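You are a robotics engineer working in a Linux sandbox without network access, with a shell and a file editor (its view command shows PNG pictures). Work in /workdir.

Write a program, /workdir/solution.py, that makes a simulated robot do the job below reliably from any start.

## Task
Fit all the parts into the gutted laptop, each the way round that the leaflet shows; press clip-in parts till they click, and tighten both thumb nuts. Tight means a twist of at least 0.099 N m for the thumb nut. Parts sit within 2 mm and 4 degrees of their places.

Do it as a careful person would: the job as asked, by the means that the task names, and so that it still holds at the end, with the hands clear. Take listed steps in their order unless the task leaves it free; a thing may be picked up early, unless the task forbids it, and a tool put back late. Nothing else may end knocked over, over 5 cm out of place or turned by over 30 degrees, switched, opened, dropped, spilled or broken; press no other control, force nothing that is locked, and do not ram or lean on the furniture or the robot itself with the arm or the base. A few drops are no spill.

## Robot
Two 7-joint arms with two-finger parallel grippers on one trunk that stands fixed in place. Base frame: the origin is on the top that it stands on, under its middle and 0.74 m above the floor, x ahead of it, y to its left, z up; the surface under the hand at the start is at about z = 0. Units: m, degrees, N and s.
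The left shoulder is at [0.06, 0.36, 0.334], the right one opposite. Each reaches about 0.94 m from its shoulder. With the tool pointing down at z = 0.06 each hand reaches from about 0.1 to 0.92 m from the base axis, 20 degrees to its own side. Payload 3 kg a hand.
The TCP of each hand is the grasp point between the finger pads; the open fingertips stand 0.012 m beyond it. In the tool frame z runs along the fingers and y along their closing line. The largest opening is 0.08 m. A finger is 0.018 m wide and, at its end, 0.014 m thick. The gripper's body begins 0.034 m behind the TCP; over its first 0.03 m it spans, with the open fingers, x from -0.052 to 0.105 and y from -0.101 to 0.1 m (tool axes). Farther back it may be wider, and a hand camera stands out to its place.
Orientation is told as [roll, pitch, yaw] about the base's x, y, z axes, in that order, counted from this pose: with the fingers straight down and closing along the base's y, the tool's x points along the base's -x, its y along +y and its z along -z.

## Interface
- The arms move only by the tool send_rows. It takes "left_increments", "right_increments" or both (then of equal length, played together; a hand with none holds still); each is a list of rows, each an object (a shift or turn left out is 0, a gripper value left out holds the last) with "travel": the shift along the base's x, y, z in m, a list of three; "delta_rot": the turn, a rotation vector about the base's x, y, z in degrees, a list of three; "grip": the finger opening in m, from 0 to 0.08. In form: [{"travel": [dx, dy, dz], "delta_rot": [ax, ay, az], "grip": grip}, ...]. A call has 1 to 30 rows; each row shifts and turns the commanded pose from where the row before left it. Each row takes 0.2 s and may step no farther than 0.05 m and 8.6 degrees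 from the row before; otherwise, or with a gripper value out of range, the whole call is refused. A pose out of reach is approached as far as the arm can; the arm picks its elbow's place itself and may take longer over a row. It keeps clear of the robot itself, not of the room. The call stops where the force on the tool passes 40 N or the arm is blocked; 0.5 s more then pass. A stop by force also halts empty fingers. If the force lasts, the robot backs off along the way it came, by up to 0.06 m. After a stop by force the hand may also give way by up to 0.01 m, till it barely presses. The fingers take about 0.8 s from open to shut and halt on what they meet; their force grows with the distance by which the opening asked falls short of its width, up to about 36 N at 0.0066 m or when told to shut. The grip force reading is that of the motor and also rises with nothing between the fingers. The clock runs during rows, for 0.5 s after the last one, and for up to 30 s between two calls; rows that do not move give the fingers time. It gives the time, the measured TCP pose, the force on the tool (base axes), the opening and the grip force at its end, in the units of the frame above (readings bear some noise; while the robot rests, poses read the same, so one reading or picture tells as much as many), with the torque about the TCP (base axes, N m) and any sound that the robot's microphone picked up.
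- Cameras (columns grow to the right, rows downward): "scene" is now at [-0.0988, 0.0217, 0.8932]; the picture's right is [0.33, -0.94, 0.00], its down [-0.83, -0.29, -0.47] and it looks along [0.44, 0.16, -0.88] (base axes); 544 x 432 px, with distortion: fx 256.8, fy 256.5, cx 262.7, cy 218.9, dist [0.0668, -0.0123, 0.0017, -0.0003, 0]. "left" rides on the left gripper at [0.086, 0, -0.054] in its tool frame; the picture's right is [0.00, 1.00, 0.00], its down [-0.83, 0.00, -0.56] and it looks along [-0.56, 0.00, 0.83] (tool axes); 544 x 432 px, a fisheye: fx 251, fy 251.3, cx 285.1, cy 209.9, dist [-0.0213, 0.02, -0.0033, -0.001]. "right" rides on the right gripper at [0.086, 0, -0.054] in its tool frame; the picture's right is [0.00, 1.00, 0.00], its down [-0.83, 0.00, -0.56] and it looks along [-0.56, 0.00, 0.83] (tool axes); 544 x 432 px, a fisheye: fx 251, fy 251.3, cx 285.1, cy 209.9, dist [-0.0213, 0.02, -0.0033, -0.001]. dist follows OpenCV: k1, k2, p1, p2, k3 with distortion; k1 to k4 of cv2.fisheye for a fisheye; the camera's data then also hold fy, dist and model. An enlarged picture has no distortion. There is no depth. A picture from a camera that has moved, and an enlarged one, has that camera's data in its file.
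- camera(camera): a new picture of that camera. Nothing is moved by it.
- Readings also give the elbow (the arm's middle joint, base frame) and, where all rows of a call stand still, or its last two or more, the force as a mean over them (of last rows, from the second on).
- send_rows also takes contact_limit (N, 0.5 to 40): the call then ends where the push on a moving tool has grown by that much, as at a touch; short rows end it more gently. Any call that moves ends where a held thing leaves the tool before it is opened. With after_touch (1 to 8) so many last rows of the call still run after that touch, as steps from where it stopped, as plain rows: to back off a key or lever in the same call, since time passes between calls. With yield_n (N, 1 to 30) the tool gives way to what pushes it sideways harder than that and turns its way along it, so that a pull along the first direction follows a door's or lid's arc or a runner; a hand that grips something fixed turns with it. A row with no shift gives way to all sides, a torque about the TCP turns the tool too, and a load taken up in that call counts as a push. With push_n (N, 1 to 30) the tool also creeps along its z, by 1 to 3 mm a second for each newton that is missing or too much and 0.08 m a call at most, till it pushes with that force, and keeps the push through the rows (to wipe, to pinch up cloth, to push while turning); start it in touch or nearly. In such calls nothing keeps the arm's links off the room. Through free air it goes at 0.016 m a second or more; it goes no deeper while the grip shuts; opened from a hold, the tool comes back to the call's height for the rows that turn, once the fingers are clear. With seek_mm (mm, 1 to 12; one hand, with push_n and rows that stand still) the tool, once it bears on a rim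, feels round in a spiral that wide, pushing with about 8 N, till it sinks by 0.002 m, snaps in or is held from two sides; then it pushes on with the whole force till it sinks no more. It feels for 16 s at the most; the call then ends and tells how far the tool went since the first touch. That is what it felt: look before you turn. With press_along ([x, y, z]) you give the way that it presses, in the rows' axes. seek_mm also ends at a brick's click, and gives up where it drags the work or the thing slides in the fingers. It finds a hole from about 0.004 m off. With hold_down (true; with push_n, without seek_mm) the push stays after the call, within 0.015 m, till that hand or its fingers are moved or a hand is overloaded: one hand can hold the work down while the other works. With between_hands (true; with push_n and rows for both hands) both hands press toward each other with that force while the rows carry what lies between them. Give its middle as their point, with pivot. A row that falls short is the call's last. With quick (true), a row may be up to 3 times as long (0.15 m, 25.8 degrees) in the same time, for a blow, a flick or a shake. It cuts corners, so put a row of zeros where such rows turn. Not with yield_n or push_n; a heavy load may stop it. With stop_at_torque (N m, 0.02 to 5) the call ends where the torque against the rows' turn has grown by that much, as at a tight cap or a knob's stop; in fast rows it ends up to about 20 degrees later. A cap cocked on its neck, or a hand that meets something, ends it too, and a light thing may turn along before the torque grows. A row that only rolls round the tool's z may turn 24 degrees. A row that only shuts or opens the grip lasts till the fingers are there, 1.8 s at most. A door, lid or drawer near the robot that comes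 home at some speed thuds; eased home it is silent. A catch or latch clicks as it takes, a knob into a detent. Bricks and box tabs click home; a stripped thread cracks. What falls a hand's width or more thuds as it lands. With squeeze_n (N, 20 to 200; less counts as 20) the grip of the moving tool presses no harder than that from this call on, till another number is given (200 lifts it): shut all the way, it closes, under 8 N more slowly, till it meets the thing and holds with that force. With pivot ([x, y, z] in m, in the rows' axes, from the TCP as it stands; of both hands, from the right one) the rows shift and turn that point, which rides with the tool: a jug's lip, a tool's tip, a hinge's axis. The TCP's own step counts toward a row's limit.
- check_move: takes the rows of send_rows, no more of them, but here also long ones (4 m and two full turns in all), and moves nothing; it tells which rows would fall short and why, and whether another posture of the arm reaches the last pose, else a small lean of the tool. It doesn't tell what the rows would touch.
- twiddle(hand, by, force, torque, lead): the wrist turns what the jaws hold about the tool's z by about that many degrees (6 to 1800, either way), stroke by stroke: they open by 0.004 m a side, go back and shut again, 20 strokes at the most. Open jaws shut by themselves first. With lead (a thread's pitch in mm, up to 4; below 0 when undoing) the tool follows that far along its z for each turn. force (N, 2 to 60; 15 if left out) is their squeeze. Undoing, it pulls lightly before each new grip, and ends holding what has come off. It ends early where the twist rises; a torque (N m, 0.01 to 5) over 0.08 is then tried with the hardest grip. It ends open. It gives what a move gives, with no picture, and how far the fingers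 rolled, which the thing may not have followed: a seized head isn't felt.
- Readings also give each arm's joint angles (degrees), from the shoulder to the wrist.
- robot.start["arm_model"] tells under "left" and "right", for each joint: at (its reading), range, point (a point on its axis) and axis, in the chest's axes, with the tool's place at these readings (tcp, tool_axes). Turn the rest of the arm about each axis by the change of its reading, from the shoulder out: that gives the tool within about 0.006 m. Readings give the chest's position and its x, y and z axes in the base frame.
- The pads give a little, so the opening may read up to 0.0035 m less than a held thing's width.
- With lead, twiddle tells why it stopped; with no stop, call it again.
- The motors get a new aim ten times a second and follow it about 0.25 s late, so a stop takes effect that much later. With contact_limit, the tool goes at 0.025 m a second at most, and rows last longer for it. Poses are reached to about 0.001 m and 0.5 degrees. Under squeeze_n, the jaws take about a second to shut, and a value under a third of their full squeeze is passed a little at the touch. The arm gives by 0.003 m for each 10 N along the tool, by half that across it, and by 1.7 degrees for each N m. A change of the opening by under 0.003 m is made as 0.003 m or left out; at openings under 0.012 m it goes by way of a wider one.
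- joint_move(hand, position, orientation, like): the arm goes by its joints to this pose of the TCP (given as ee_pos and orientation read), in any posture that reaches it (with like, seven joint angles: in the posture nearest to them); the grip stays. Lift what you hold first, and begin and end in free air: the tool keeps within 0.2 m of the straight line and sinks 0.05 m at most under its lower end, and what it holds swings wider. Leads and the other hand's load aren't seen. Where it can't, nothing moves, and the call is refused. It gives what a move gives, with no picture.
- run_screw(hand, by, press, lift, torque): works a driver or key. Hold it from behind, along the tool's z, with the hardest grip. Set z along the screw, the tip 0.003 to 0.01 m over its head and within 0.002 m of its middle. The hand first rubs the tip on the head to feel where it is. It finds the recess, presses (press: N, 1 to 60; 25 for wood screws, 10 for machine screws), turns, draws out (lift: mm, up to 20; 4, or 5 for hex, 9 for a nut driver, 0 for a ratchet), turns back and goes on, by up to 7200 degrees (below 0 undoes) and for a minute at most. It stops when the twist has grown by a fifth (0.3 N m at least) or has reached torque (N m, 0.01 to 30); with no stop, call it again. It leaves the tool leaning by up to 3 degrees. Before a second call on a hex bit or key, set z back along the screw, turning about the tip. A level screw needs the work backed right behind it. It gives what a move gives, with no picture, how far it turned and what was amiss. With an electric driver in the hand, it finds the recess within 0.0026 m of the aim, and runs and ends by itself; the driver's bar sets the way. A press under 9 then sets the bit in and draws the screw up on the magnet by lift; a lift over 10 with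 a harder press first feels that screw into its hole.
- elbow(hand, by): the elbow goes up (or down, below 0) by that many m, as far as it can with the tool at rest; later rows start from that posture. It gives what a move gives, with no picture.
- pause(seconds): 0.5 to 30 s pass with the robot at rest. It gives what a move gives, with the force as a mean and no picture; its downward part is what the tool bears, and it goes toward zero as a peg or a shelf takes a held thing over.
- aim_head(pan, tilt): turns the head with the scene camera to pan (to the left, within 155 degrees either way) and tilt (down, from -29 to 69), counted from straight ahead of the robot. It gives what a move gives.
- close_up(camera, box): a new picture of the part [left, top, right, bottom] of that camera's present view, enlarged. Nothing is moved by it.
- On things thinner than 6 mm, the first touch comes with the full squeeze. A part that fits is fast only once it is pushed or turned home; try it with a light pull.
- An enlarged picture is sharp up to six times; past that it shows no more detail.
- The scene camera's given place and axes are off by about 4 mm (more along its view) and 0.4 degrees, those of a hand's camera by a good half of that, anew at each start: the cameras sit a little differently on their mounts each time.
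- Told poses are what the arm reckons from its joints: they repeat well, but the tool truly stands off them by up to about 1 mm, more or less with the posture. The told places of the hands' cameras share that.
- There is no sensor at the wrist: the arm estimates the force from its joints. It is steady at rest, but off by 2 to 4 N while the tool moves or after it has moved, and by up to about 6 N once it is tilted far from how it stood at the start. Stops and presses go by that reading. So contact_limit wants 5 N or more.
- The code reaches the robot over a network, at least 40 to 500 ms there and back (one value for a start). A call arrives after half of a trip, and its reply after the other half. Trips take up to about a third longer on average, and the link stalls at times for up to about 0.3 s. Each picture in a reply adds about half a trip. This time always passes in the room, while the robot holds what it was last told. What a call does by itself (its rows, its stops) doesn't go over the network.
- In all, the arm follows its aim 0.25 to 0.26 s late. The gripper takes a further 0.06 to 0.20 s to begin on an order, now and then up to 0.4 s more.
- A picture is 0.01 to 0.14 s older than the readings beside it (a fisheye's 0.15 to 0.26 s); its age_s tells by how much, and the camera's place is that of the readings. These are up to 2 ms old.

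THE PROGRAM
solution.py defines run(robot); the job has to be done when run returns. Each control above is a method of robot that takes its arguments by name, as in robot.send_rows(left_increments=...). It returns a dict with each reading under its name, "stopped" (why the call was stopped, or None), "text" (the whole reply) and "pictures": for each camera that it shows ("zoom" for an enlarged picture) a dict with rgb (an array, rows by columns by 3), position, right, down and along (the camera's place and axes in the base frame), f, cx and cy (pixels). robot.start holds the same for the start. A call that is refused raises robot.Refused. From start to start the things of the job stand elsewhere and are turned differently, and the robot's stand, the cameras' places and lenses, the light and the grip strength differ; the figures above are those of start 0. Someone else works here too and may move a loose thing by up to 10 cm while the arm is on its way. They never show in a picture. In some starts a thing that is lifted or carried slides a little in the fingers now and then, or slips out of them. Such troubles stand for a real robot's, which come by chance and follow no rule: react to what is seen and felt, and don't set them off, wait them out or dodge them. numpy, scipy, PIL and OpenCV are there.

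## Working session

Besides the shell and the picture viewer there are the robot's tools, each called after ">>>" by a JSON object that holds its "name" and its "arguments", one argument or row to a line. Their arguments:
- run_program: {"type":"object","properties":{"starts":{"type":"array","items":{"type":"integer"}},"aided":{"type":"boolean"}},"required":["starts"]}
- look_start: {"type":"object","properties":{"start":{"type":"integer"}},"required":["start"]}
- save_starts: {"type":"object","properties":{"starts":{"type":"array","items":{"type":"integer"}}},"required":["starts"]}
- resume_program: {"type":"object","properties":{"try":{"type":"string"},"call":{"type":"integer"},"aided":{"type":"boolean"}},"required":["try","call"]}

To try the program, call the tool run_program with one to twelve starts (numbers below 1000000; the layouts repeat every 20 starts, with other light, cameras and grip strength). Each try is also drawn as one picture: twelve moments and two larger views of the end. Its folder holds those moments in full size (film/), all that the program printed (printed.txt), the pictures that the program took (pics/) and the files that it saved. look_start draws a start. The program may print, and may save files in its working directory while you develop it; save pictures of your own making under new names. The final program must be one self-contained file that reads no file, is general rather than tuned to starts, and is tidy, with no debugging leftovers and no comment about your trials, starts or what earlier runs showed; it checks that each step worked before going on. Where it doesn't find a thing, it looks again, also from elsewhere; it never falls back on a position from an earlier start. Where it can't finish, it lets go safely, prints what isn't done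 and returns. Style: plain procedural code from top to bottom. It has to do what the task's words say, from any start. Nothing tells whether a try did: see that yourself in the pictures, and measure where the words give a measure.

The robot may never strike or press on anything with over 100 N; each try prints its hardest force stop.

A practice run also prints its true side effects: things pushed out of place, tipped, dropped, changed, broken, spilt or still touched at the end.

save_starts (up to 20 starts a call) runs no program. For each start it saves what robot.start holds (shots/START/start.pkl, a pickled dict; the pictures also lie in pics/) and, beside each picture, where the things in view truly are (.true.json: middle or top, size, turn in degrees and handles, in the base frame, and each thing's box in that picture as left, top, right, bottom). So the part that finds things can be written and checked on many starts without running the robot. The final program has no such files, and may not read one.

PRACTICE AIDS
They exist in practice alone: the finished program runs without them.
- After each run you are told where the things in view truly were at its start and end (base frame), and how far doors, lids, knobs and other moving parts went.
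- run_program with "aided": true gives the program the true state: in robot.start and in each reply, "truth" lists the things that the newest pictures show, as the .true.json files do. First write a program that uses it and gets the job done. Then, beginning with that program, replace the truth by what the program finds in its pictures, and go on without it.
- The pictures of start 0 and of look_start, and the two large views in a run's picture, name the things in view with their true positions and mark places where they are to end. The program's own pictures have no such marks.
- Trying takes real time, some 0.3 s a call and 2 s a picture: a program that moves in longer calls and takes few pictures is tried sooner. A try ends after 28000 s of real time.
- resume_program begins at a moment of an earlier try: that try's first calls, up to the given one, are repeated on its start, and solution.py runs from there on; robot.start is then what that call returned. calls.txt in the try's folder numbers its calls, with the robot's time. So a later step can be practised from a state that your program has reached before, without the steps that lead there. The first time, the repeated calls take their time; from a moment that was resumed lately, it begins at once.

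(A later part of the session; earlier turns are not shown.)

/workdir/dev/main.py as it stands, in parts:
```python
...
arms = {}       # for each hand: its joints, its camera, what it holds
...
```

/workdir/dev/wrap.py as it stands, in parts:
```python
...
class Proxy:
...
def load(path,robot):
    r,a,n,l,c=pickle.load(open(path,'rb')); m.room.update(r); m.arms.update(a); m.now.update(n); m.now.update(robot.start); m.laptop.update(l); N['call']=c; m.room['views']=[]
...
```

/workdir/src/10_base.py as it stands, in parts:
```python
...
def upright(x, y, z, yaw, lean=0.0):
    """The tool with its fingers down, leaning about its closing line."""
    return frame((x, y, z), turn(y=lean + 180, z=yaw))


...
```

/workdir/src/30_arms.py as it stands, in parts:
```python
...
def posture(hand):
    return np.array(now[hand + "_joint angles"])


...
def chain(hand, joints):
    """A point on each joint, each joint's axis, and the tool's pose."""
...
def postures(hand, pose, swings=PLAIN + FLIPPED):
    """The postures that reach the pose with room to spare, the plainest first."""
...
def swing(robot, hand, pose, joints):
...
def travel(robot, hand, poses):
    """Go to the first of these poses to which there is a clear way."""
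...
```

>>> {"name": "resume_program", "arguments": {
  "try": "029_start0",
  "call": 664
}}

```text
start 0: the program ran to its end; ended at 1059 s after 23 calls; force stops 0; side effects: lap ports is still touched; picture: runs/030_start0/film.png
truly, at the start (base frame, m): gutted laptop middle [0.338, 0.308, 0.009], turned -85.0 degrees; main board middle [0.189, 0.72, 0.018], turned 116.0 degrees; heat sink middle [0.376, 0.605, 0.009], turned -77.0 degrees; cooling fan middle [0.371, 0.789, 0.005], turned -166.0 degrees; port board middle [0.431, -0.2, 0.005], turned 54.0 degrees; laptop speaker middle [0.427, -0.115, 0.005], turned -104.0 degrees; laptop speaker middle [0.459, -0.012, 0.005], turned -17.0 degrees; processor middle [0.27, -0.03, 0.015], turned -93.0 degrees; ram module middle [0.267, 0.044, 0.016], turned -93.0 degrees; ram module middle [0.329, 0.041, 0.016], turned -93.0 degrees; solid state stick middle [0.327, -0.057, 0.016], turned -93.0 degrees; wifi card middle [0.267, -0.09, 0.016], turned -93.0 degrees; coin cell middle [0.319, -0.129, 0.016], turned -93.0 degrees; thumb nut middle [0.195, -0.165, 0.005], turned 28.0 degrees; charging jack middle [0.451, 0.104, 0.006], turned 8.0 degrees; hinge cover middle [0.127, 0.151, 0.005], turned -150.0 degrees
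truly, at the end (base frame, m): gutted laptop middle [0.339, 0.308, 0.009], turned -85.0 degrees; main board middle [0.375, 0.279, 0.022], turned -85.0 degrees; heat sink middle [0.376, 0.605, 0.009], turned -77.0 degrees; cooling fan middle [0.382, 0.435, 0.015], turned -85.0 degrees; port board middle [0.414, 0.444, 0.119], turned 125.0 degrees; laptop speaker middle [0.427, -0.115, 0.005], turned -104.0 degrees; laptop speaker middle [0.459, -0.012, 0.005], turned -17.0 degrees; processor middle [0.386, 0.348, 0.019], turned -86.0 degrees; ram module middle [0.355, 0.239, 0.02], turned -85.0 degrees; ram module middle [0.404, 0.243, 0.02], turned -85.0 degrees; solid state stick middle [0.331, 0.332, 0.02], turned -85.0 degrees; wifi card middle [0.41, 0.192, 0.02], turned -86.0 degrees; coin cell middle [0.361, 0.188, 0.02], turned -101.0 degrees; thumb nut middle [0.195, -0.165, 0.005], turned 28.0 degrees; hinge cover middle [0.127, 0.151, 0.005], turned -150.0 degrees; hinge cover middle [0.505, 0.058, 0.005], turned -15.0 degrees
-28 0.07 0.07 False [ 28.2   6.4  -0.4 162.7   0.2  10.8 -71.1]
-28 0.07 0.1 False [ 28.2   6.4  -0.4 162.7   0.2  10.8 -71.1]
-28 0.07 0.13 False [ 28.2   6.4  -0.4 162.7   0.2  10.8 -71.1]
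-28 0.13 0.07 False [ 28.1  -6.7  -0.1 163.5  -0.1  23.1 -70.2]
-28 0.13 0.1 False [ 28.1  -6.7  -0.1 163.5  -0.1  23.1 -70.2]
-28 0.13 0.13 False [ 28.1  -6.7  -0.1 163.5  -0.1  23.1 -70.2]
-10 0.07 0.07 False [  9.5   6.7   0.4 162.5  -1.2  10.8 -69. ]
-10 0.07 0.1 False [  9.5   6.7   0.4 162.5  -1.2  10.8 -69. ]
-10 0.07 0.13 False [  9.5   6.7   0.4 162.5  -1.2  10.8 -69. ]
-10 0.13 0.07 False [  9.3  -6.7   0.7 163.6  -0.2  23.1 -69.8]
-10 0.13 0.1 False [  9.3  -6.7   0.7 163.6  -0.2  23.1 -69.8]
-10 0.13 0.13 False [  9.3  -6.7   0.7 163.6  -0.2  23.1 -69.8]
15 0.07 0.07 False [-14.4   6.6  -0.5 162.5   0.3  10.9 -70. ]
15 0.07 0.1 False [-14.4   6.6  -0.5 162.5   0.3  10.9 -70. ]
15 0.07 0.13 False [-14.4   6.6  -0.5 162.5   0.3  10.9 -70. ]
15 0.13 0.07 False [-14.3  -6.7  -0.7 163.5  -0.2  23.2 -69.7]
15 0.13 0.1 False [-14.3  -6.7  -0.7 163.5  -0.2  23.2 -69.7]
15 0.13 0.13 False [-14.3  -6.7  -0.7 163.5  -0.2  23.2 -69.7]
```

```bash
cd /workdir; cat > solution.py <<'E'
import sys; sys.path.insert(0,'/workdir/dev')
from wrap import *
def run(robot):
    robot=Proxy(robot); load('/workdir/runs/029_start0/ck_picked8.pkl',robot)
    h='left'; base=m.arms[h]['points'][0]
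    P=lambda r,b,z,yaw: m.upright(base[0]+r*np.cos(b*m.DEGREE),base[1]+r*np.sin(b*m.DEGREE),z,yaw)
    def home(yaw): m.travel(robot,h,[P(0.36,15,0.12,yaw)])
    for yaw in (195,150,94.75,60,15):
        p=m.upright(0.321,0.433,0.09,yaw); q=next(m.postures(h,p),None)
        if q is None: print(yaw,'none'); continue
        home(yaw-140)
        ok=m.swing(robot,h,p,q); print('direct',yaw,ok,q.round(),m.posture(h))
        if not ok:
            a=m.posture(h)
            for s in (0.25,0.5,0.75,1):
                t=a+s*(q-a); ok=m.swing(robot,h,m.chain(h,t)[2],t); print('  split',s,ok,t.round(),m.posture(h))
                if not ok: break
E
```

```text
(no output)
```

>>> {"name": "resume_program", "arguments": {
  "try": "029_start0",
  "call": 664
}}

```text
start 0: the program crashed; ended at 1059 s after 9 calls; force stops 0; side effects: lap ports is still touched; picture: runs/031_start0/film.png
truly, at the start (base frame, m): gutted laptop middle [0.338, 0.308, 0.009], turned -85.0 degrees; main board middle [0.189, 0.72, 0.018], turned 116.0 degrees; heat sink middle [0.376, 0.605, 0.009], turned -77.0 degrees; cooling fan middle [0.371, 0.789, 0.005], turned -166.0 degrees; port board middle [0.431, -0.2, 0.005], turned 54.0 degrees; laptop speaker middle [0.427, -0.115, 0.005], turned -104.0 degrees; laptop speaker middle [0.459, -0.012, 0.005], turned -17.0 degrees; processor middle [0.27, -0.03, 0.015], turned -93.0 degrees; ram module middle [0.267, 0.044, 0.016], turned -93.0 degrees; ram module middle [0.329, 0.041, 0.016], turned -93.0 degrees; solid state stick middle [0.327, -0.057, 0.016], turned -93.0 degrees; wifi card middle [0.267, -0.09, 0.016], turned -93.0 degrees; coin cell middle [0.319, -0.129, 0.016], turned -93.0 degrees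; thumb nut middle [0.195, -0.165, 0.005], turned 28.0 degrees; charging jack middle [0.451, 0.104, 0.006], turned 8.0 degrees; hinge cover middle [0.127, 0.151, 0.005], turned -150.0 degrees
truly, at the end (base frame, m): gutted laptop middle [0.339, 0.308, 0.009], turned -85.0 degrees; main board middle [0.375, 0.279, 0.022], turned -85.0 degrees; cooling fan middle [0.382, 0.435, 0.015], turned -85.0 degrees; port board middle [0.311, 0.43, 0.079], turned 15.0 degrees; laptop speaker middle [0.427, -0.115, 0.005], turned -104.0 degrees; laptop speaker middle [0.459, -0.012, 0.005], turned -17.0 degrees; processor middle [0.386, 0.348, 0.019], turned -86.0 degrees; ram module middle [0.355, 0.239, 0.02], turned -85.0 degrees; ram module middle [0.404, 0.243, 0.02], turned -85.0 degrees; solid state stick middle [0.331, 0.332, 0.02], turned -85.0 degrees; wifi card middle [0.41, 0.192, 0.02], turned -86.0 degrees; coin cell middle [0.361, 0.188, 0.02], turned -101.0 degrees; thumb nut middle [0.195, -0.165, 0.005], turned 28.0 degrees; thumb nut middle [0.185, -0.056, 0.005], turned -23.0 degrees; hinge cover middle [0.127, 0.151, 0.005], turned -150.0 degrees; hinge cover middle [0.505, 0.058, 0.005], turned -15.0 degrees
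direct 195 False [-58.  16.  52. 150. 146. -23.  39.] [-11.8  -4.6  -3.3 163.5  -0.6  21.   40.2]
  split 0.25 True [-23.   1.  11. 160.  36.  10.  40.] [ -8.7   0.7  -4.2 160.1  35.6  10.1  40.2]
  split 0.5 True [-35.   6.  24. 157.  73.  -1.  40.] [-31.7   5.9  21.  156.7  73.4  -0.7  38.9]
  split 0.75 True [-47.  11.  38. 154. 109. -12.  40.] [-47.5  11.1  39.  153.6 109.2 -12.3  39.6]
  split 1 True [-58.  16.  52. 150. 146. -23.  39.] [-57.7  16.3  50.9 150.  147.1 -23.2  37.9]
Traceback (most recent call last):
  File "solution.py", line 11, in run
    home(yaw-140)
    ~~~~^^^^^^^^^
  File "solution.py", line 7, in home
    def home(yaw): m.travel(robot,h,[P(0.36,15,0.12,yaw)])
                   ~~~~~~~~^^^^^^^^^^^^^^^^^^^^^^^^^^^^^^^
  File "/workdir/dev/main.py", line 516, in travel
    raise Trouble(f"the {hand} hand has no clear way to its aim")
main.Trouble: the left hand has no clear way to its aim
```

```bash
cd /workdir; wc -l src/*.py; cat build.sh; cat src/10_base.py src/20_models.py
```

```text
   78 src/10_base.py
  154 src/20_models.py
  301 src/30_arms.py
  116 src/40_pictures.py
  167 src/50_finding.py
  174 src/60_locating.py
  176 src/70_handling.py
   17 src/90_run.py
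 1183 total
cat /workdir/src/[0-9]*.py > /workdir/dev/main.py
"""Refit the gutted laptop: find each part with the hand cameras, set it in its place, press it home, tighten the nuts.

A pose is a 4 x 4 matrix in metres. A model is a list of upright prisms, written in millimetres in the thing's own
frame. The laptop's frame has x to the right and y toward the hinges; each part has the same axes once it is fitted.
"""
import heapq
import itertools

import cv2
import numpy as np
from numpy.linalg import inv, norm
from scipy.optimize import least_squares
from scipy.spatial.transform import Rotation

MM = 0.001
DEGREE = np.pi / 180
HANDS = ("left", "right")


class Trouble(Exception):
    """A step did not work as it should."""


# ---------------------------------------------------------------- poses

def frame(position=(0, 0, 0), axes=np.eye(3)):
    pose = np.eye(4)
    pose[:3, :3], pose[:3, 3] = axes, position
    return pose


def turn(x=0.0, y=0.0, z=0.0):
    return Rotation.from_euler("xyz", [x, y, z], degrees=True).as_matrix()


def flat(x, y, z, yaw=0.0):
    return frame((x, y, z), turn(z=yaw))


def upright(x, y, z, yaw, lean=0.0):
    """The tool with its fingers down, leaning about its closing line."""
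    return frame((x, y, z), turn(y=lean + 180, z=yaw))


def raised(pose, by):
    return frame((0, 0, by)) @ pose


def at_height(pose, height):
    return raised(pose, height - pose[2, 3])


def nudge(step):
    return frame(step[:3], Rotation.from_rotvec(step[3:]).as_matrix())


def difference(pose):
    return np.r_[pose[:3, 3], Rotation.from_matrix(pose[:3, :3]).as_rotvec()]


def carry(pose, points):
    return np.asarray(points) @ pose[:3, :3].T + pose[:3, 3]


def heading(pose):
    """The yaw of a thing or of the tool, in degrees."""
    return np.degrees(np.arctan2(-pose[0, 1], pose[1, 1]))


def apart(a, b):
    return norm(a[:2, 3] - b[:2, 3])


def doubt(across, up, tilt, yaw):
    """The covariance of a pose, from millimetres and degrees."""
    return np.diag(np.r_[across * MM, across * MM, up * MM, tilt * DEGREE, tilt * DEGREE, yaw * DEGREE] ** 2)


# ---------------------------------------------------------------- what the things look like

TABLE, PINK, FLOOR, HOLE = (70, 115, 115), (220, 150, 165), (94, 101, 104), (45, 50, 50)
DARK, GREY, SILVER, STEEL, WHITE = (58, 63, 63), (118, 127, 130), (160, 171, 174), (195, 208, 208), (212, 226, 224)
GREEN, BLUE, RED = (62, 118, 88), (62, 90, 128), (145, 72, 66)
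YELLOW, GOLD, COPPER, BEIGE = (228, 200, 88), (195, 178, 90), (177, 114, 70), (215, 214, 180)


def prism(rim, low, high, colour, sharp=True):
    """The rim runs anticlockwise. Only sharp prisms have edges to measure by; the others just hide things."""
    return {"rim": np.array(rim, float) * MM, "low": low * MM, "high": high * MM, "colour": colour, "sharp": sharp}


def block(x, y, wide, deep, low, high, colour, corner=0.0, sharp=True):
    rim = []
    for k, (sx, sy) in enumerate(((1, 1), (-1, 1), (-1, -1), (1, -1))):
        for a in np.radians(90 * k + np.linspace(0, 90, 4 if corner else 1)):
            rim.append((x + sx * (wide / 2 - corner) + corner * np.cos(a),
                        y + sy * (deep / 2 - corner) + corner * np.sin(a)))
    return prism(rim, low, high, colour, sharp)


def patch(left, right, front, back, level, colour):
    return block((left + right) / 2, (front + back) / 2, right - left, back - front, level, level, colour)


def disc(x, y, wide, low, high, colour, deep=None, sharp=True):
    a = np.linspace(0, 2 * np.pi, 20, endpoint=False)
    return prism(np.c_[x + wide / 2 * np.cos(a), y + (deep or wide) / 2 * np.sin(a)], low, high, colour, sharp)


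def pipe_side(offset):
    a = np.radians(np.linspace(0, 90, 7))
    first = np.c_[-31 - (15 + offset) * np.sin(a), 15 - (15 + offset) * np.cos(a)]
    second = np.c_[-61 + (15 - offset) * np.cos(a), 31 + (15 - offset) * np.sin(a)]
    return np.vstack([(14, -offset), first, second, (-116, 46 - offset)])


BOARD_POSTS = ((-66, -14), (-66, 82), (130, -14), (130, 82), (32, 34))
PINS = [(-66, 82, 18.5), (130, -14, 18.5), (-140, -6, 16.8), (-112, -6, 16.8), (-146, 31, 16.5), (-100, 77, 16.5),
        *((x, y, 16.5) for x in (-148, 148) for y in (-51, -89))]
BOSSES = [(x, y) for x in (-162, 0, 162) for y in (-106, 106)]
WALLS = ((0, -113.7, 328, 2.5), (-168.7, -65, 2.5, 88), (-168.7, 60, 2.5, 98), (168.7, -24, 2.5, 170),
         (168.7, 97, 2.5, 24), (0, 113.7, 55, 2.5), (-125, 113.7, 78, 2.5), (125, 113.7, 78, 2.5))
CARD_SOCKETS = ((38, 26, 65.5), (38, -24, 65.5), (89, 28, 19.9))
CHIPS = ((-96.5, 23.5, 7.4), (-96.5, 11.5, 7.4), (-96.5, -0.5, 7.4), (-28.9, 34.9, 14.7), (-13.5, 36.4, 9.6),
         (-38, -16, 8.5), (23.5, 0.4, 7.5), (53.8, 0.4, 7.7), (84, 0, 8.75))
MODELS = {
    "leaflet": [
        patch(-200, 200, 1, 9, 0, WHITE), patch(-215, 215, -12, -3, 0, TABLE), patch(208, 225, -3, 6, 0, TABLE)],
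    "laptop": [
        block(0, 0, 339.5, 229.5, 0, 10, FLOOR, sharp=False),
        *(disc(x, y, 8.1, 13, 13, GOLD) for x, y in BOARD_POSTS),
        *(disc(x, -6, 7.3, 11.9, 11.9, GOLD) for x in (-140, -112)),
        *(disc(x, y, 3.6, 10, top - 2, FLOOR, sharp=False) for x, y, top in PINS),
        *(disc(x, y, 1.9, top, top, WHITE) for x, y, top in PINS),
        *(disc(x, y, 6, 10, 16.2, DARK, sharp=False) for x, y in BOSSES),
        *(disc(x, y, 3.2, 16.3, 16.3, GOLD) for x, y in BOSSES),
        *(block(x, 105, 40, 12, 10, 16.8, STEEL, sharp=False) for x in (-57, 57)),
        *(block(x, 105, 36.6, 8.5, 18, 18, WHITE) for x in (-57, 57)),
        *(block(*wall, 10, 17.6, FLOOR, sharp=False) for wall in WALLS),
        *(block(*wall, 17.7, 17.7, STEEL) for wall in WALLS)],
    "main board": [
        block(0, 0, 208.15, 108.15, 0, 1.6, BLUE, 2), block(-19, 0, 21.7, 29.7, 1.6, 10.6, STEEL, 0.7),
        disc(-98, 48, 4.5, 1.61, 1.61, HOLE), disc(98, -48, 4.5, 1.61, 1.61, HOLE),
        block(-68, 16, 34, 34, 1.6, 4.9, BEIGE),
        *(disc(-68, y, 9.3, 1.6, 7.55, GOLD) for y in (46, -14)),
        *(disc(-68, y, 5, 7.55, 14.5, STEEL, sharp=False) for y in (46, -14)),
        *(disc(-68, y, 3, 17, 17, WHITE) for y in (46, -14)),
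        *(block(x, y, wide, 23.6, 1.6, 4.9, DARK) for x, y, wide in CARD_SOCKETS),
        *(block(x, y - 10.7, wide, 2.2, 4.95, 4.95, GOLD) for x, y, wide in CARD_SOCKETS),
        block(-56, -40, 77.5, 15.9, 1.6, 4.9, DARK), block(-93.65, -40, 2.2, 15.9, 4.95, 4.95, GOLD),
        disc(89, -22, 16, 1.6, 4.9, DARK), disc(89, -22, 8.1, 4.95, 4.95, GOLD),
        block(27, 50.5, 34.2, 5.2, 1.6, 2.9, WHITE),
        *(block(x, -50.6, 14.2, 5.2, 1.6, 2.9, WHITE) for x in (11, 37, 67)),
        *(block(x, y, wide, wide, 1.8, 1.8, DARK) for x, y, wide in CHIPS)],
    "processor": [
        block(0, 0, 37.7, 37.7, 0, 1.6, GREEN), block(0, 0, 18.1, 11.9, 1.6, 2.5, GREY),
        prism([(-18.1, -18.1), (-10, -18.1), (-18.1, -10)], 1.65, 1.65, YELLOW)],
    "solid state stick": [
        block(0, 0, 80.3, 22.1, 0, 1.65, DARK), block(9.1, 0, 47.6, 17.5, 1.65, 3.45, DARK, sharp=False),
        patch(-14, 32.2, -8.06, 8.06, 3.5, WHITE), patch(-40.1, -36, -10.2, 10.2, 1.66, GOLD)],
    "wifi card": [
        block(0, 0, 22.15, 30.2, 0, 1.68, RED, 1), block(0, 0, 18, 18, 1.68, 3.45, GREY, sharp=False),
        block(0, 0, 17.1, 17.1, 3.5, 3.5, WHITE), *(disc(x, 12, 2.7, 2.9, 2.9, GOLD) for x in (-5, 5)),
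        patch(-9.06, -3.75, -14.9, -11.35, 1.69, GOLD), patch(-1.35, 9.5, -14.9, -11.35, 1.69, GOLD)],
    "ram module": [
        block(0, 0, 67.9, 30.2, 0, 1.64, GREEN, 1),
        *(block(16.07 * k, 2, 12.1, 18.1, 1.64, 3.27, DARK) for k in (-1.5, -0.5, 0.5, 1.5)),
        patch(-32.3, -10.2, -14.9, -11.35, 1.65, GOLD), patch(-6.8, 31.7, -14.9, -11.35, 1.65, GOLD)],
    "coin cell": [disc(0, 0, 20.1, 0, 2.85, STEEL)],
    "cooling fan": [
        block(0, 0, 56.2, 56.2, 0, 9.85, DARK, 3), block(0, 0, 55.8, 55.8, 9.9, 9.9, STEEL, 3),
        disc(0, 0, 38.1, 9.91, 9.91, DARK), disc(0, 0, 15.1, 9.92, 9.92, STEEL),
        prism([(0, 27.2), (-6.75, 20.1), (6.75, 20.1)], 9.92, 9.92, RED),
        *(disc(s, s, 4.5, 9.91, 9.91, HOLE) for s in (-23, 23))],
    "port board": [
        block(0, 0, 62.25, 28.15, 0, 1.56, GREEN, 2), block(-23.5, 0, 16.5, 14.5, 1.56, 9.3, STEEL),
        block(10.55, 0, 8.9, 18, 1.56, 7.8, WHITE), *(disc(x, 0, 4.4, 1.57, 1.57, HOLE) for x in (-3, 25))],
    "heat sink": [
        block(0, 0, 30, 76, 10.7, 13.7, GREY, 4), *(disc(0, y, 5.9, 13.71, 13.71, HOLE) for y in (-30, 30)),
        block(-86.8, 46.2, 57.8, 16.2, 0, 13.3, COPPER),
        prism(np.vstack([pipe_side(-5), pipe_side(5)[::-1]]), 13.8, 15.5, COPPER)],
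    "thumb nut": [disc(0, 0, 16.2, 0, 8.5, GOLD), disc(0, 0, 6, 8.51, 8.51, HOLE)],
    "hinge cover": [block(0, 0, 43.8, 15.65, 0, 10.2, GREY, 0.6)],
    "charging jack": [block(0, 0, 17.9, 13.8, 0, 10.7, YELLOW, 1), patch(-8.06, -1.94, -7.17, 7.17, 11.3, STEEL)],
    "hard disk": [
        block(0, 0, 78.1, 53.6, 0, 8.3, SILVER), patch(-21.75, 34.25, -21, 21, 8.9, WHITE),
        patch(-39, -32.7, -18, 18, 8.9, DARK)],
    "battery": [
        block(0, 0, 160, 55.6, 0, 8.4, DARK), patch(-64.3, 14.2, -22.1, -9, 8.9, WHITE),
        patch(54.1, 72.8, 19.9, 28.2, 8.9, WHITE)],
    "speaker": [
        block(0, 0, 24.1, 50.2, 0, 9, DARK, 3.5), disc(0, 0, 16.15, 9.5, 9.5, STEEL, 25.7),
        *(disc(0, y, 8.45, 9.55, 9.55, BLUE) for y in (-19, 19)),
        *(disc(0, y, 4.3, 9.56, 9.56, HOLE) for y in (-19, 19))],
}
ALIKE_AFTER = {"coin cell": 30, "thumb nut": 30, "hinge cover": 180, "speaker": 180}
TRAY = 14 * MM
CARDS = ("processor", "solid state stick", "wifi card", "ram module", "coin cell")

# The leaflet's steps: each part and where its foot belongs in the laptop.
STEPS = (("main board", 32, 34, 13),
         ("processor", -36, 50, 17.9), ("solid state stick", -24, -6, 17.9), ("wifi card", 121, 62, 17.9),
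         ("ram module", 70, 60, 17.9), ("ram module", 70, 10, 17.9), ("coin cell", 121, 12, 17.9),
         ("cooling fan", -123, 54, 10), ("port board", -137, -6, 11.9),
         ("heat sink", -36, 50, 10), ("thumb nut", -36, 80, 23.5), ("thumb nut", -36, 20, 23.5),
         ("hinge cover", -57, 105, 10), ("hinge cover", 57, 105, 10), ("charging jack", 158, 72, 10),
         ("hard disk", 85, -70, 10), ("battery", -44, -70, 10), ("speaker", -148, -70, 10), ("speaker", 148, -70, 10))

# Grips that leave the fingers room in the laptop, the best first: where on the part (x, y), the closing line,
# the width there, the fingertips' height over the part's foot, and how far over its seat the part is let go.
GRIPS = {"main board": [(-19, 0, "y", 29.7, 7.6, 0)],
         "processor": [(0, 0, "x", 37.7, -1.2, 0)],
         "solid state stick": [(5, 0, "y", 22.1, -1.2, 0)],
         "wifi card": [(0, 0, "x", 22.15, -1.0, 1.2)],
         "ram module": [(0, 0, "y", 30.2, -1.2, 0)],
         "coin cell": [(0, 0, "y", 20.1, 0.3, 2.4)],
         "cooling fan": [(0, 0, "y", 56.2, 4.5, 0), (0, 0, "x", 56.2, 5.5, 0)],
         "port board": [(10.5, 0, "y", 18, 2.5, 0)],
         "heat sink": [(-46, 23, "x", 10, 12, 0)],
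         "thumb nut": [(0, 0, "x", 16.2, 4.2, 0)],
         "hinge cover": [(0, 6.5, "x", 43.8, 5.7, 3)],
         "charging jack": [(-2, 0, "y", 13.8, 4.5, 0)],
         "hard disk": [(0, 0, "y", 53.6, 3, 0)],
         "battery": [(0, 0, "y", 55.6, 3, 0)],
         "speaker": [(0, 0, "y", 50.2, 3, 0), (0, 0, "x", 24.1, 4.5, 4.5)]}
# Where a part is pressed home (x, y), and how high it is there.
PRESS = {"main board": (-19, 0, 10.6), "processor": (0, 0, 2.5), "solid state stick": (0, 0, 3.5),
         "wifi card": (0, 0, 3.5), "ram module": (0, 0, 3.27), "coin cell": (0, 0, 2.85), "cooling fan": (0, 0, 9.9),
         "port board": (10.5, 0, 7.8), "hinge cover": (0, 0, 10.2), "charging jack": (0, 0, 11.3),
         "hard disk": (0, 0, 8.9), "battery": (0, 0, 8.4), "speaker": (0, 0, 9.5)}
```

```bash
cd /workdir; cat src/30_arms.py
```

```text
# ---------------------------------------------------------------- the arms and the room about them

now = {}        # the latest readings
arms = {}       # for each hand: its joints, its camera, what it holds
sounds = []     # what was heard in each move
room = {}       # the table's edges, the leaflet's pose, the pictures of the whole table

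TIP = 0.0127            # the fingertips beyond the tool's point
CRUISE = 0.07           # the tool's height over all that lies on the table
OVER_ALL = 0.36         # the tool's height over the leaflet, too
PLAIN, FLIPPED = (0, 20, -20), (140, 152, 120)      # how far the wrist swings round the tool; flipped, it gets nearer
SLACK = np.array([0.15 * MM] * 3 + [0.35 * DEGREE] * 2 + [0.25 * DEGREE])       # less than this, the joints stick
HAND_BALLS = np.array([
    *((0, y, -0.066, 0.033) for y in (-0.07, -0.035, 0, 0.035, 0.07)), (0.087, 0, -0.06, 0.024),
    (0.06, 0, -0.08, 0.024), (-0.032, 0, -0.058, 0.022), (0, -0.03, 0, 0.014), (0, 0.03, 0, 0.014),
    (0, 0, -0.12, 0.05), (0.03, 0, -0.125, 0.048), (0, 0, -0.18, 0.052), (0, 0, -0.25, 0.055)])


def learn_arms(start):
    chest = frame(start["chest position"], np.array(start["chest axes"]).T)
    for hand in HANDS:
        model = start["arm_model"][hand]
        axes = np.array(model["axis"]) @ chest[:3, :3].T
        tool = frame(model["tcp"], Rotation.from_matrix(np.array(model["tool_axes"]).T).as_matrix())
        arms[hand] = {"at": np.array(model["at"]), "range": np.array(model["range"]), "tool": chest @ tool,
                      "points": carry(chest, model["point"]), "axes": axes / norm(axes, axis=1)[:, None],
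                      "lens": start["pictures"][hand], "mount": np.eye(4), "level": 0.0,
                      "load": None, "parked": False}


def other(hand):
    return HANDS[hand == "left"]


def tool_pose(hand):
    return frame(now[hand + "_ee_pos"], turn(*now[hand + "_orientation"]) @ turn(y=180))


def posture(hand):
    return np.array(now[hand + "_joint angles"])


def bearing_of(hand, point):
    x, y = point[:2] - arms[hand]["points"][0, :2]
    return np.degrees(np.arctan2(y, x))


def chain(hand, joints):
    """A point on each joint, each joint's axis, and the tool's pose."""
    arm = arms[hand]
    turns = Rotation.from_rotvec(arm["axes"] * (joints - arm["at"])[:, None], degrees=True).as_matrix()
    axes, shift, points, ways = np.eye(3), np.zeros(3), np.empty((7, 3)), np.empty((7, 3))
    for k, point in enumerate(arm["points"]):
        points[k], ways[k] = axes @ point + shift, axes @ arm["axes"][k]
        axes = axes @ turns[k]
        shift = points[k] - axes @ point
    return points, ways, frame(shift, axes) @ arm["tool"]


def solve(hand, pose, joints):
    """The joint angles near the given ones that reach the pose, with the last joint left as it is."""
    joints, (low, high) = np.array(joints, float), arms[hand]["range"].T
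    for _ in range(20):
        points, ways, tool = chain(hand, joints)
        miss = np.r_[pose[:3, 3] - tool[:3, 3], 0.3 * difference(pose @ inv(tool))[3:]]
        if norm(miss) < 0.3 * MM:
            return joints if (joints > low + 2).all() and (joints < high - 2).all() and joints[3] > 45 else None
        slope = np.c_[np.cross(ways, tool[:3, 3] - points), 0.3 * ways].T[:, :6]
        step = np.degrees(np.linalg.solve(slope.T @ slope + (1e-5 + 0.02 * miss @ miss) * np.eye(6), slope.T @ miss))
        joints[:6] += step * min(1, 25 / np.abs(step).max())
    return None


def balls(hand, joints):
    """Balls (x, y, z, radius) that cover the arm: the foot and shoulder first, the hand and its load last."""
    (_, shoulder, upper, elbow, wrist, _, _), ways, tool = chain(hand, joints)
    links = [(shoulder * (1, 1, 0.15), 0.085), (shoulder * (1, 1, 0.4), 0.07), (shoulder * (1, 1, 0.65), 0.075),
             *((shoulder + s * ways[1], 0.075) for s in (-0.055, 0.055)), ((shoulder + upper) / 2, 0.07),
             *((elbow + s * ways[3], 0.075) for s in (-0.045, 0.045)), (wrist - 0.3 * ways[4] * mirror(hand), 0.07),
             *((wrist - s * ways[4] * mirror(hand), 0.085) for s in (0.1, 0.2)),
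             *((wrist + s * ways[5], 0.062) for s in (-0.06, 0.06))]
    own = HAND_BALLS if arms[hand]["load"] is None else np.vstack([HAND_BALLS, arms[hand]["load"]["balls"]])
    return np.vstack([[(*centre, radius) for centre, radius in links], np.c_[carry(tool, own[:, :3]), own[:, 3]]])


def mirror(hand):
    return np.sign(arms[hand]["axes"][0, 2])


def outside(*gaps):
    """The distance from a body, given the distances from its faces."""
    return norm(np.maximum(gaps, 0), axis=0) + np.minimum(np.max(gaps, axis=0), 0)


def room_gap(points):
    """How far each point is from the walls, the bench behind, the head's pole and the leaflet."""
    x, y, z = points.T
    gaps = [room["back"] - x, room["left"] - y, y - room["right"], outside(x - room["front"] + 0.14, z - 0.25),
            np.hypot(x, y) - 0.028, outside(np.hypot(x, y) - 0.058, z - 0.05),
            outside(np.abs(x + 0.028) - 0.104, np.abs(y) - 0.038, np.abs(z - 0.093) - 0.014)]
    if "leaflet" in room:
        along, behind, _ = carry(inv(room["leaflet"]), points).T
        gaps.append(outside(np.abs(along) - 0.218, np.maximum(0.485 * z - 0.875 * behind - 0.006, z - 0.28)))
    else:
        gaps.append(outside(0.35 - x, z - 0.3))
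    return np.min(gaps, axis=0)


def between(some, others):
    return (norm(some[:, None, :3] - others[:, :3], axis=2) - some[:, None, 3] - others[:, 3]).min()


def clearance(hand, joints, beside):
    """The least gap between the arm and the room, its own foot and shoulder, or the balls beside it."""
    own = balls(hand, joints)
    fold = 175 - joints[3] - 20 * max(0, np.sin(mirror(hand) * joints[4] * DEGREE))
    return min((room_gap(own[5:, :3]) - own[5:, 3]).min(), between(own[11:], own[:5]) - 0.012,
               between(own[5:], beside) - 0.02, 0.005 * fold)


def postures(hand, pose, swings=PLAIN + FLIPPED):
    """The postures that reach the pose with room to spare, the plainest first."""
    x, y, _ = pose[:3, 3] - arms[hand]["points"][0]
    bearing, side, (low, high) = np.degrees(np.arctan2(y, x)), mirror(hand), arms[hand]["range"][6]
    foot = balls(other(hand), posture(other(hand)))[:5]
    if np.hypot(x, y) > 0.9 or (room_gap(carry(pose, HAND_BALLS[:, :3])) < HAND_BALLS[:, 3]).any():
        return
    for swing in swings:
        roll, out = (side * (bearing - heading(pose) + swing) - low) % 360 + low, swing / 140
        if low + 8 < roll < high - 8 and (swing in PLAIN or np.hypot(x, y) < 0.32):
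            joints = solve(hand, pose, [side * (bearing + 10 * out), 10, -15 * side * out, 140 + 18 * abs(out),
                                        -147 * side * out, 30 - 38 * abs(out), roll])
            if joints is not None and clearance(hand, joints, foot) > 0:
                yield joints


def reachable(hand, pose):
    return next(postures(hand, pose), None) is not None


def underside(hand, joints):
    own = balls(hand, joints)[11:]
    return (own[:, 2] - own[:, 3]).min()


def leg(hand, start, end, beside, splits=3):
    """The postures that lead from one to another without sinking, swinging up or touching, or None."""
    first, middle, last = (chain(hand, joints)[2] for joints in (start, (start + end) / 2, end))
    sag = (first[2, 3] + last[2, 3]) / 2 - middle[2, 3]
    if splits and abs(end[4] - start[4]) < 60 and abs(sag) > (0.008 if min(first[2, 3], last[2, 3]) < 0.15 else 0.015):
        level = solve(hand, raised(middle, sag), (start + end) / 2)
        if level is not None:
            halves = leg(hand, start, level, beside, splits - 1), leg(hand, level, end, beside, splits - 1)
            return halves[0] + halves[1] if all(halves) else None
    least = min(0.0, clearance(hand, start, beside) - MM)
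    lowest = min(0.04, underside(hand, start), underside(hand, end)) - 3 * MM
    for share in np.linspace(1, 0, int(np.abs(end - start).max() / 4) + 2)[:-1]:
        joints = start + share * (end - start)
        if underside(hand, joints) < lowest or clearance(hand, joints, beside) < least:
            return None
    return [end]


def route(hand, goal):
    """The shortest way found to a posture: straight, or by way of postures that are drawn in or raised."""
    start, foot = posture(hand), arms[hand]["points"][0]
    beside = balls(other(hand), posture(other(hand)))
    stops = [(start, 0), (goal, 0)]
    for tool in (chain(hand, start)[2], chain(hand, goal)[2]):
        x, y, _ = tool[:3, 3] - foot
        own = np.degrees(np.arctan2(y, x))
        heights = {max(tool[2, 3], CRUISE), max(tool[2, 3], 0.14), OVER_ALL + 0.03}
        for bearing, height, roll in itertools.product((own, own / 2), heights, (start[6], goal[6])):
            place = foot[:2] + 0.36 * np.array([np.cos(bearing * DEGREE), np.sin(bearing * DEGREE)])
            joints = solve(hand, upright(*place, height, bearing - mirror(hand) * roll),
                           [mirror(hand) * bearing, 10, 0, 140, 0, 30, roll])
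            if joints is not None and clearance(hand, joints, beside) > 0:
                stops.append((joints, 20 + 400 * height))
    queue, ways = [(0.0, 0, 0)], {}
    while queue:
        cost, to, since = heapq.heappop(queue)
        way = None if to in ways else leg(hand, stops[since][0], stops[to][0], beside) if to else []
        if way is not None:
            ways[to] = ways.get(since, []) + way
            if to == 1:
                return ways[to]
            for k, (joints, toll) in enumerate(stops):
                heapq.heappush(queue, (cost + toll + norm(joints - stops[to][0]), k, to))
    return None


# ---------------------------------------------------------------- moves

def send(robot, hand, rows, **options):
    now.update(robot.send_rows(**{hand + "_increments": rows}, **options))
    arms[hand]["parked"] = False
    sounds.append(str(now.pop("heard", "")))
    return now["stopped"]


def rows_to(hand, pose, pace=0.03):
    tool = tool_pose(hand)
    shift, spin = pose[:3, 3] - tool[:3, 3], np.degrees(difference(pose @ inv(tool))[3:])
    count = min(28, int(max(norm(shift) / pace, norm(spin) / 7)) + 1)
    return [{"travel": (shift / count).tolist(), "delta_rot": (spin / count).tolist()}] * count


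def glide(robot, hand, pose, pace=0.03):
    """Move the tool in a straight line through free air."""
    for _ in range(3):
        if send(robot, hand, rows_to(hand, pose, pace) + [{}]):
            raise Trouble(f"the {hand} hand was stopped: {now['stopped']}")
        if norm(tool_pose(hand)[:3, 3] - pose[:3, 3]) < 3 * MM:
            return
    raise Trouble(f"the {hand} hand fell short of its aim")


def lower(robot, hand, pose, step=2.5 * MM, steer=True):
    """Lower the tool in small steps, held to the pose's line, till it is there or is held up; give the height left."""
    asked = tool_pose(hand)[2, 3]
    while True:
        tool = tool_pose(hand)
        left, lag = tool[2, 3] - pose[2, 3], tool[2, 3] - asked
        if left < 0.25 * MM or lag > 2.5 * MM:
            return left
        down = max(min(left, step), 0.5 * MM)
        asked -= down
        miss = steer * np.r_[pose[:2, 3] - tool[:2, 3], 0, difference(pose @ inv(tool))[3:]]
        miss *= 0.8 * (np.abs(miss) > SLACK)
        aim = frame(tool[:3, 3] + miss[:3] - (0, 0, down), nudge(miss)[:3, :3] @ tool[:3, :3])
        if send(robot, hand, rows_to(hand, aim, MM) + [{}]):
            return tool_pose(hand)[2, 3] - pose[2, 3]


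def force(hand):
    return np.array(now[hand + "_contact_force"])


def snapped(since):
    return any("snap" in sound or "click" in sound for sound in sounds[since:])


def push(robot, hand, rest, most, since):
    """Bear down bit by bit, easing any load from the side, till something has snapped or the force is reached."""
    start = tool_pose(hand)[2, 3]
    while not snapped(since) and start - tool_pose(hand)[2, 3] < 6 * MM:
        load = force(hand) - rest
        step = np.r_[0.07 * MM * load[:2], -np.clip((most - load[2]) * 0.3, 0.5, 1.6) * MM]
        if load[2] > most or send(robot, hand, [{"travel": (step / 2).tolist()}] * 2 + [{}] * 2):
            break
    level, load = tool_pose(hand)[2, 3], force(hand)[2] - rest[2]
    send(robot, hand, [{"travel": [0, 0, 0.1 * MM * max(load, 0) + MM]}] * 3)
    return level


def grip(robot, hand, opening):
    send(robot, hand, [{"grip": float(np.clip(opening, 0, 0.08))}, {}])
    return now[hand + "_finger_gap"]


def swing(robot, hand, pose, joints):
    angles = Rotation.from_matrix(pose[:3, :3] @ turn(y=180)).as_euler("xyz", degrees=True)
    try:
        now.update(robot.joint_move(hand=hand, position=pose[:3, 3].tolist(), orientation=angles.tolist(),
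                                    like=joints.tolist()))
    except robot.Refused:
        return False
    arms[hand]["parked"] = False
    if now["stopped"]:
        raise Trouble(f"the {hand} arm was stopped: {now['stopped']}")
    return True


def travel(robot, hand, poses):
    """Go to the first of these poses to which there is a clear way."""
    if tool_pose(hand)[2, 3] < CRUISE - 5 * MM:
        glide(robot, hand, at_height(tool_pose(hand), CRUISE))
    for swings, pose in itertools.product((PLAIN, FLIPPED), poses):
        for joints in postures(hand, pose, swings):
            way = route(hand, joints)
            if way and all(swing(robot, hand, chain(hand, stop)[2], stop) for stop in way[:-1]) \
                    and swing(robot, hand, pose, joints):
                return pose
    raise Trouble(f"the {hand} hand has no clear way to its aim")


def park(robot, hand):
    """Draw the arm in, up and to its own side."""
    if not arms[hand]["parked"]:
        x, y, _ = arms[hand]["points"][0]
        bearings = np.sign(y) * np.arange(70, -11, -10)
        travel(robot, hand, [upright(x + 0.33 * np.cos(b * DEGREE), y + 0.33 * np.sin(b * DEGREE), OVER_ALL + 0.04, b)
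                             for b in bearings])
        arms[hand]["parked"] = True


def go(robot, hand, poses):
    park(robot, other(hand))
    return travel(robot, hand, poses)
```

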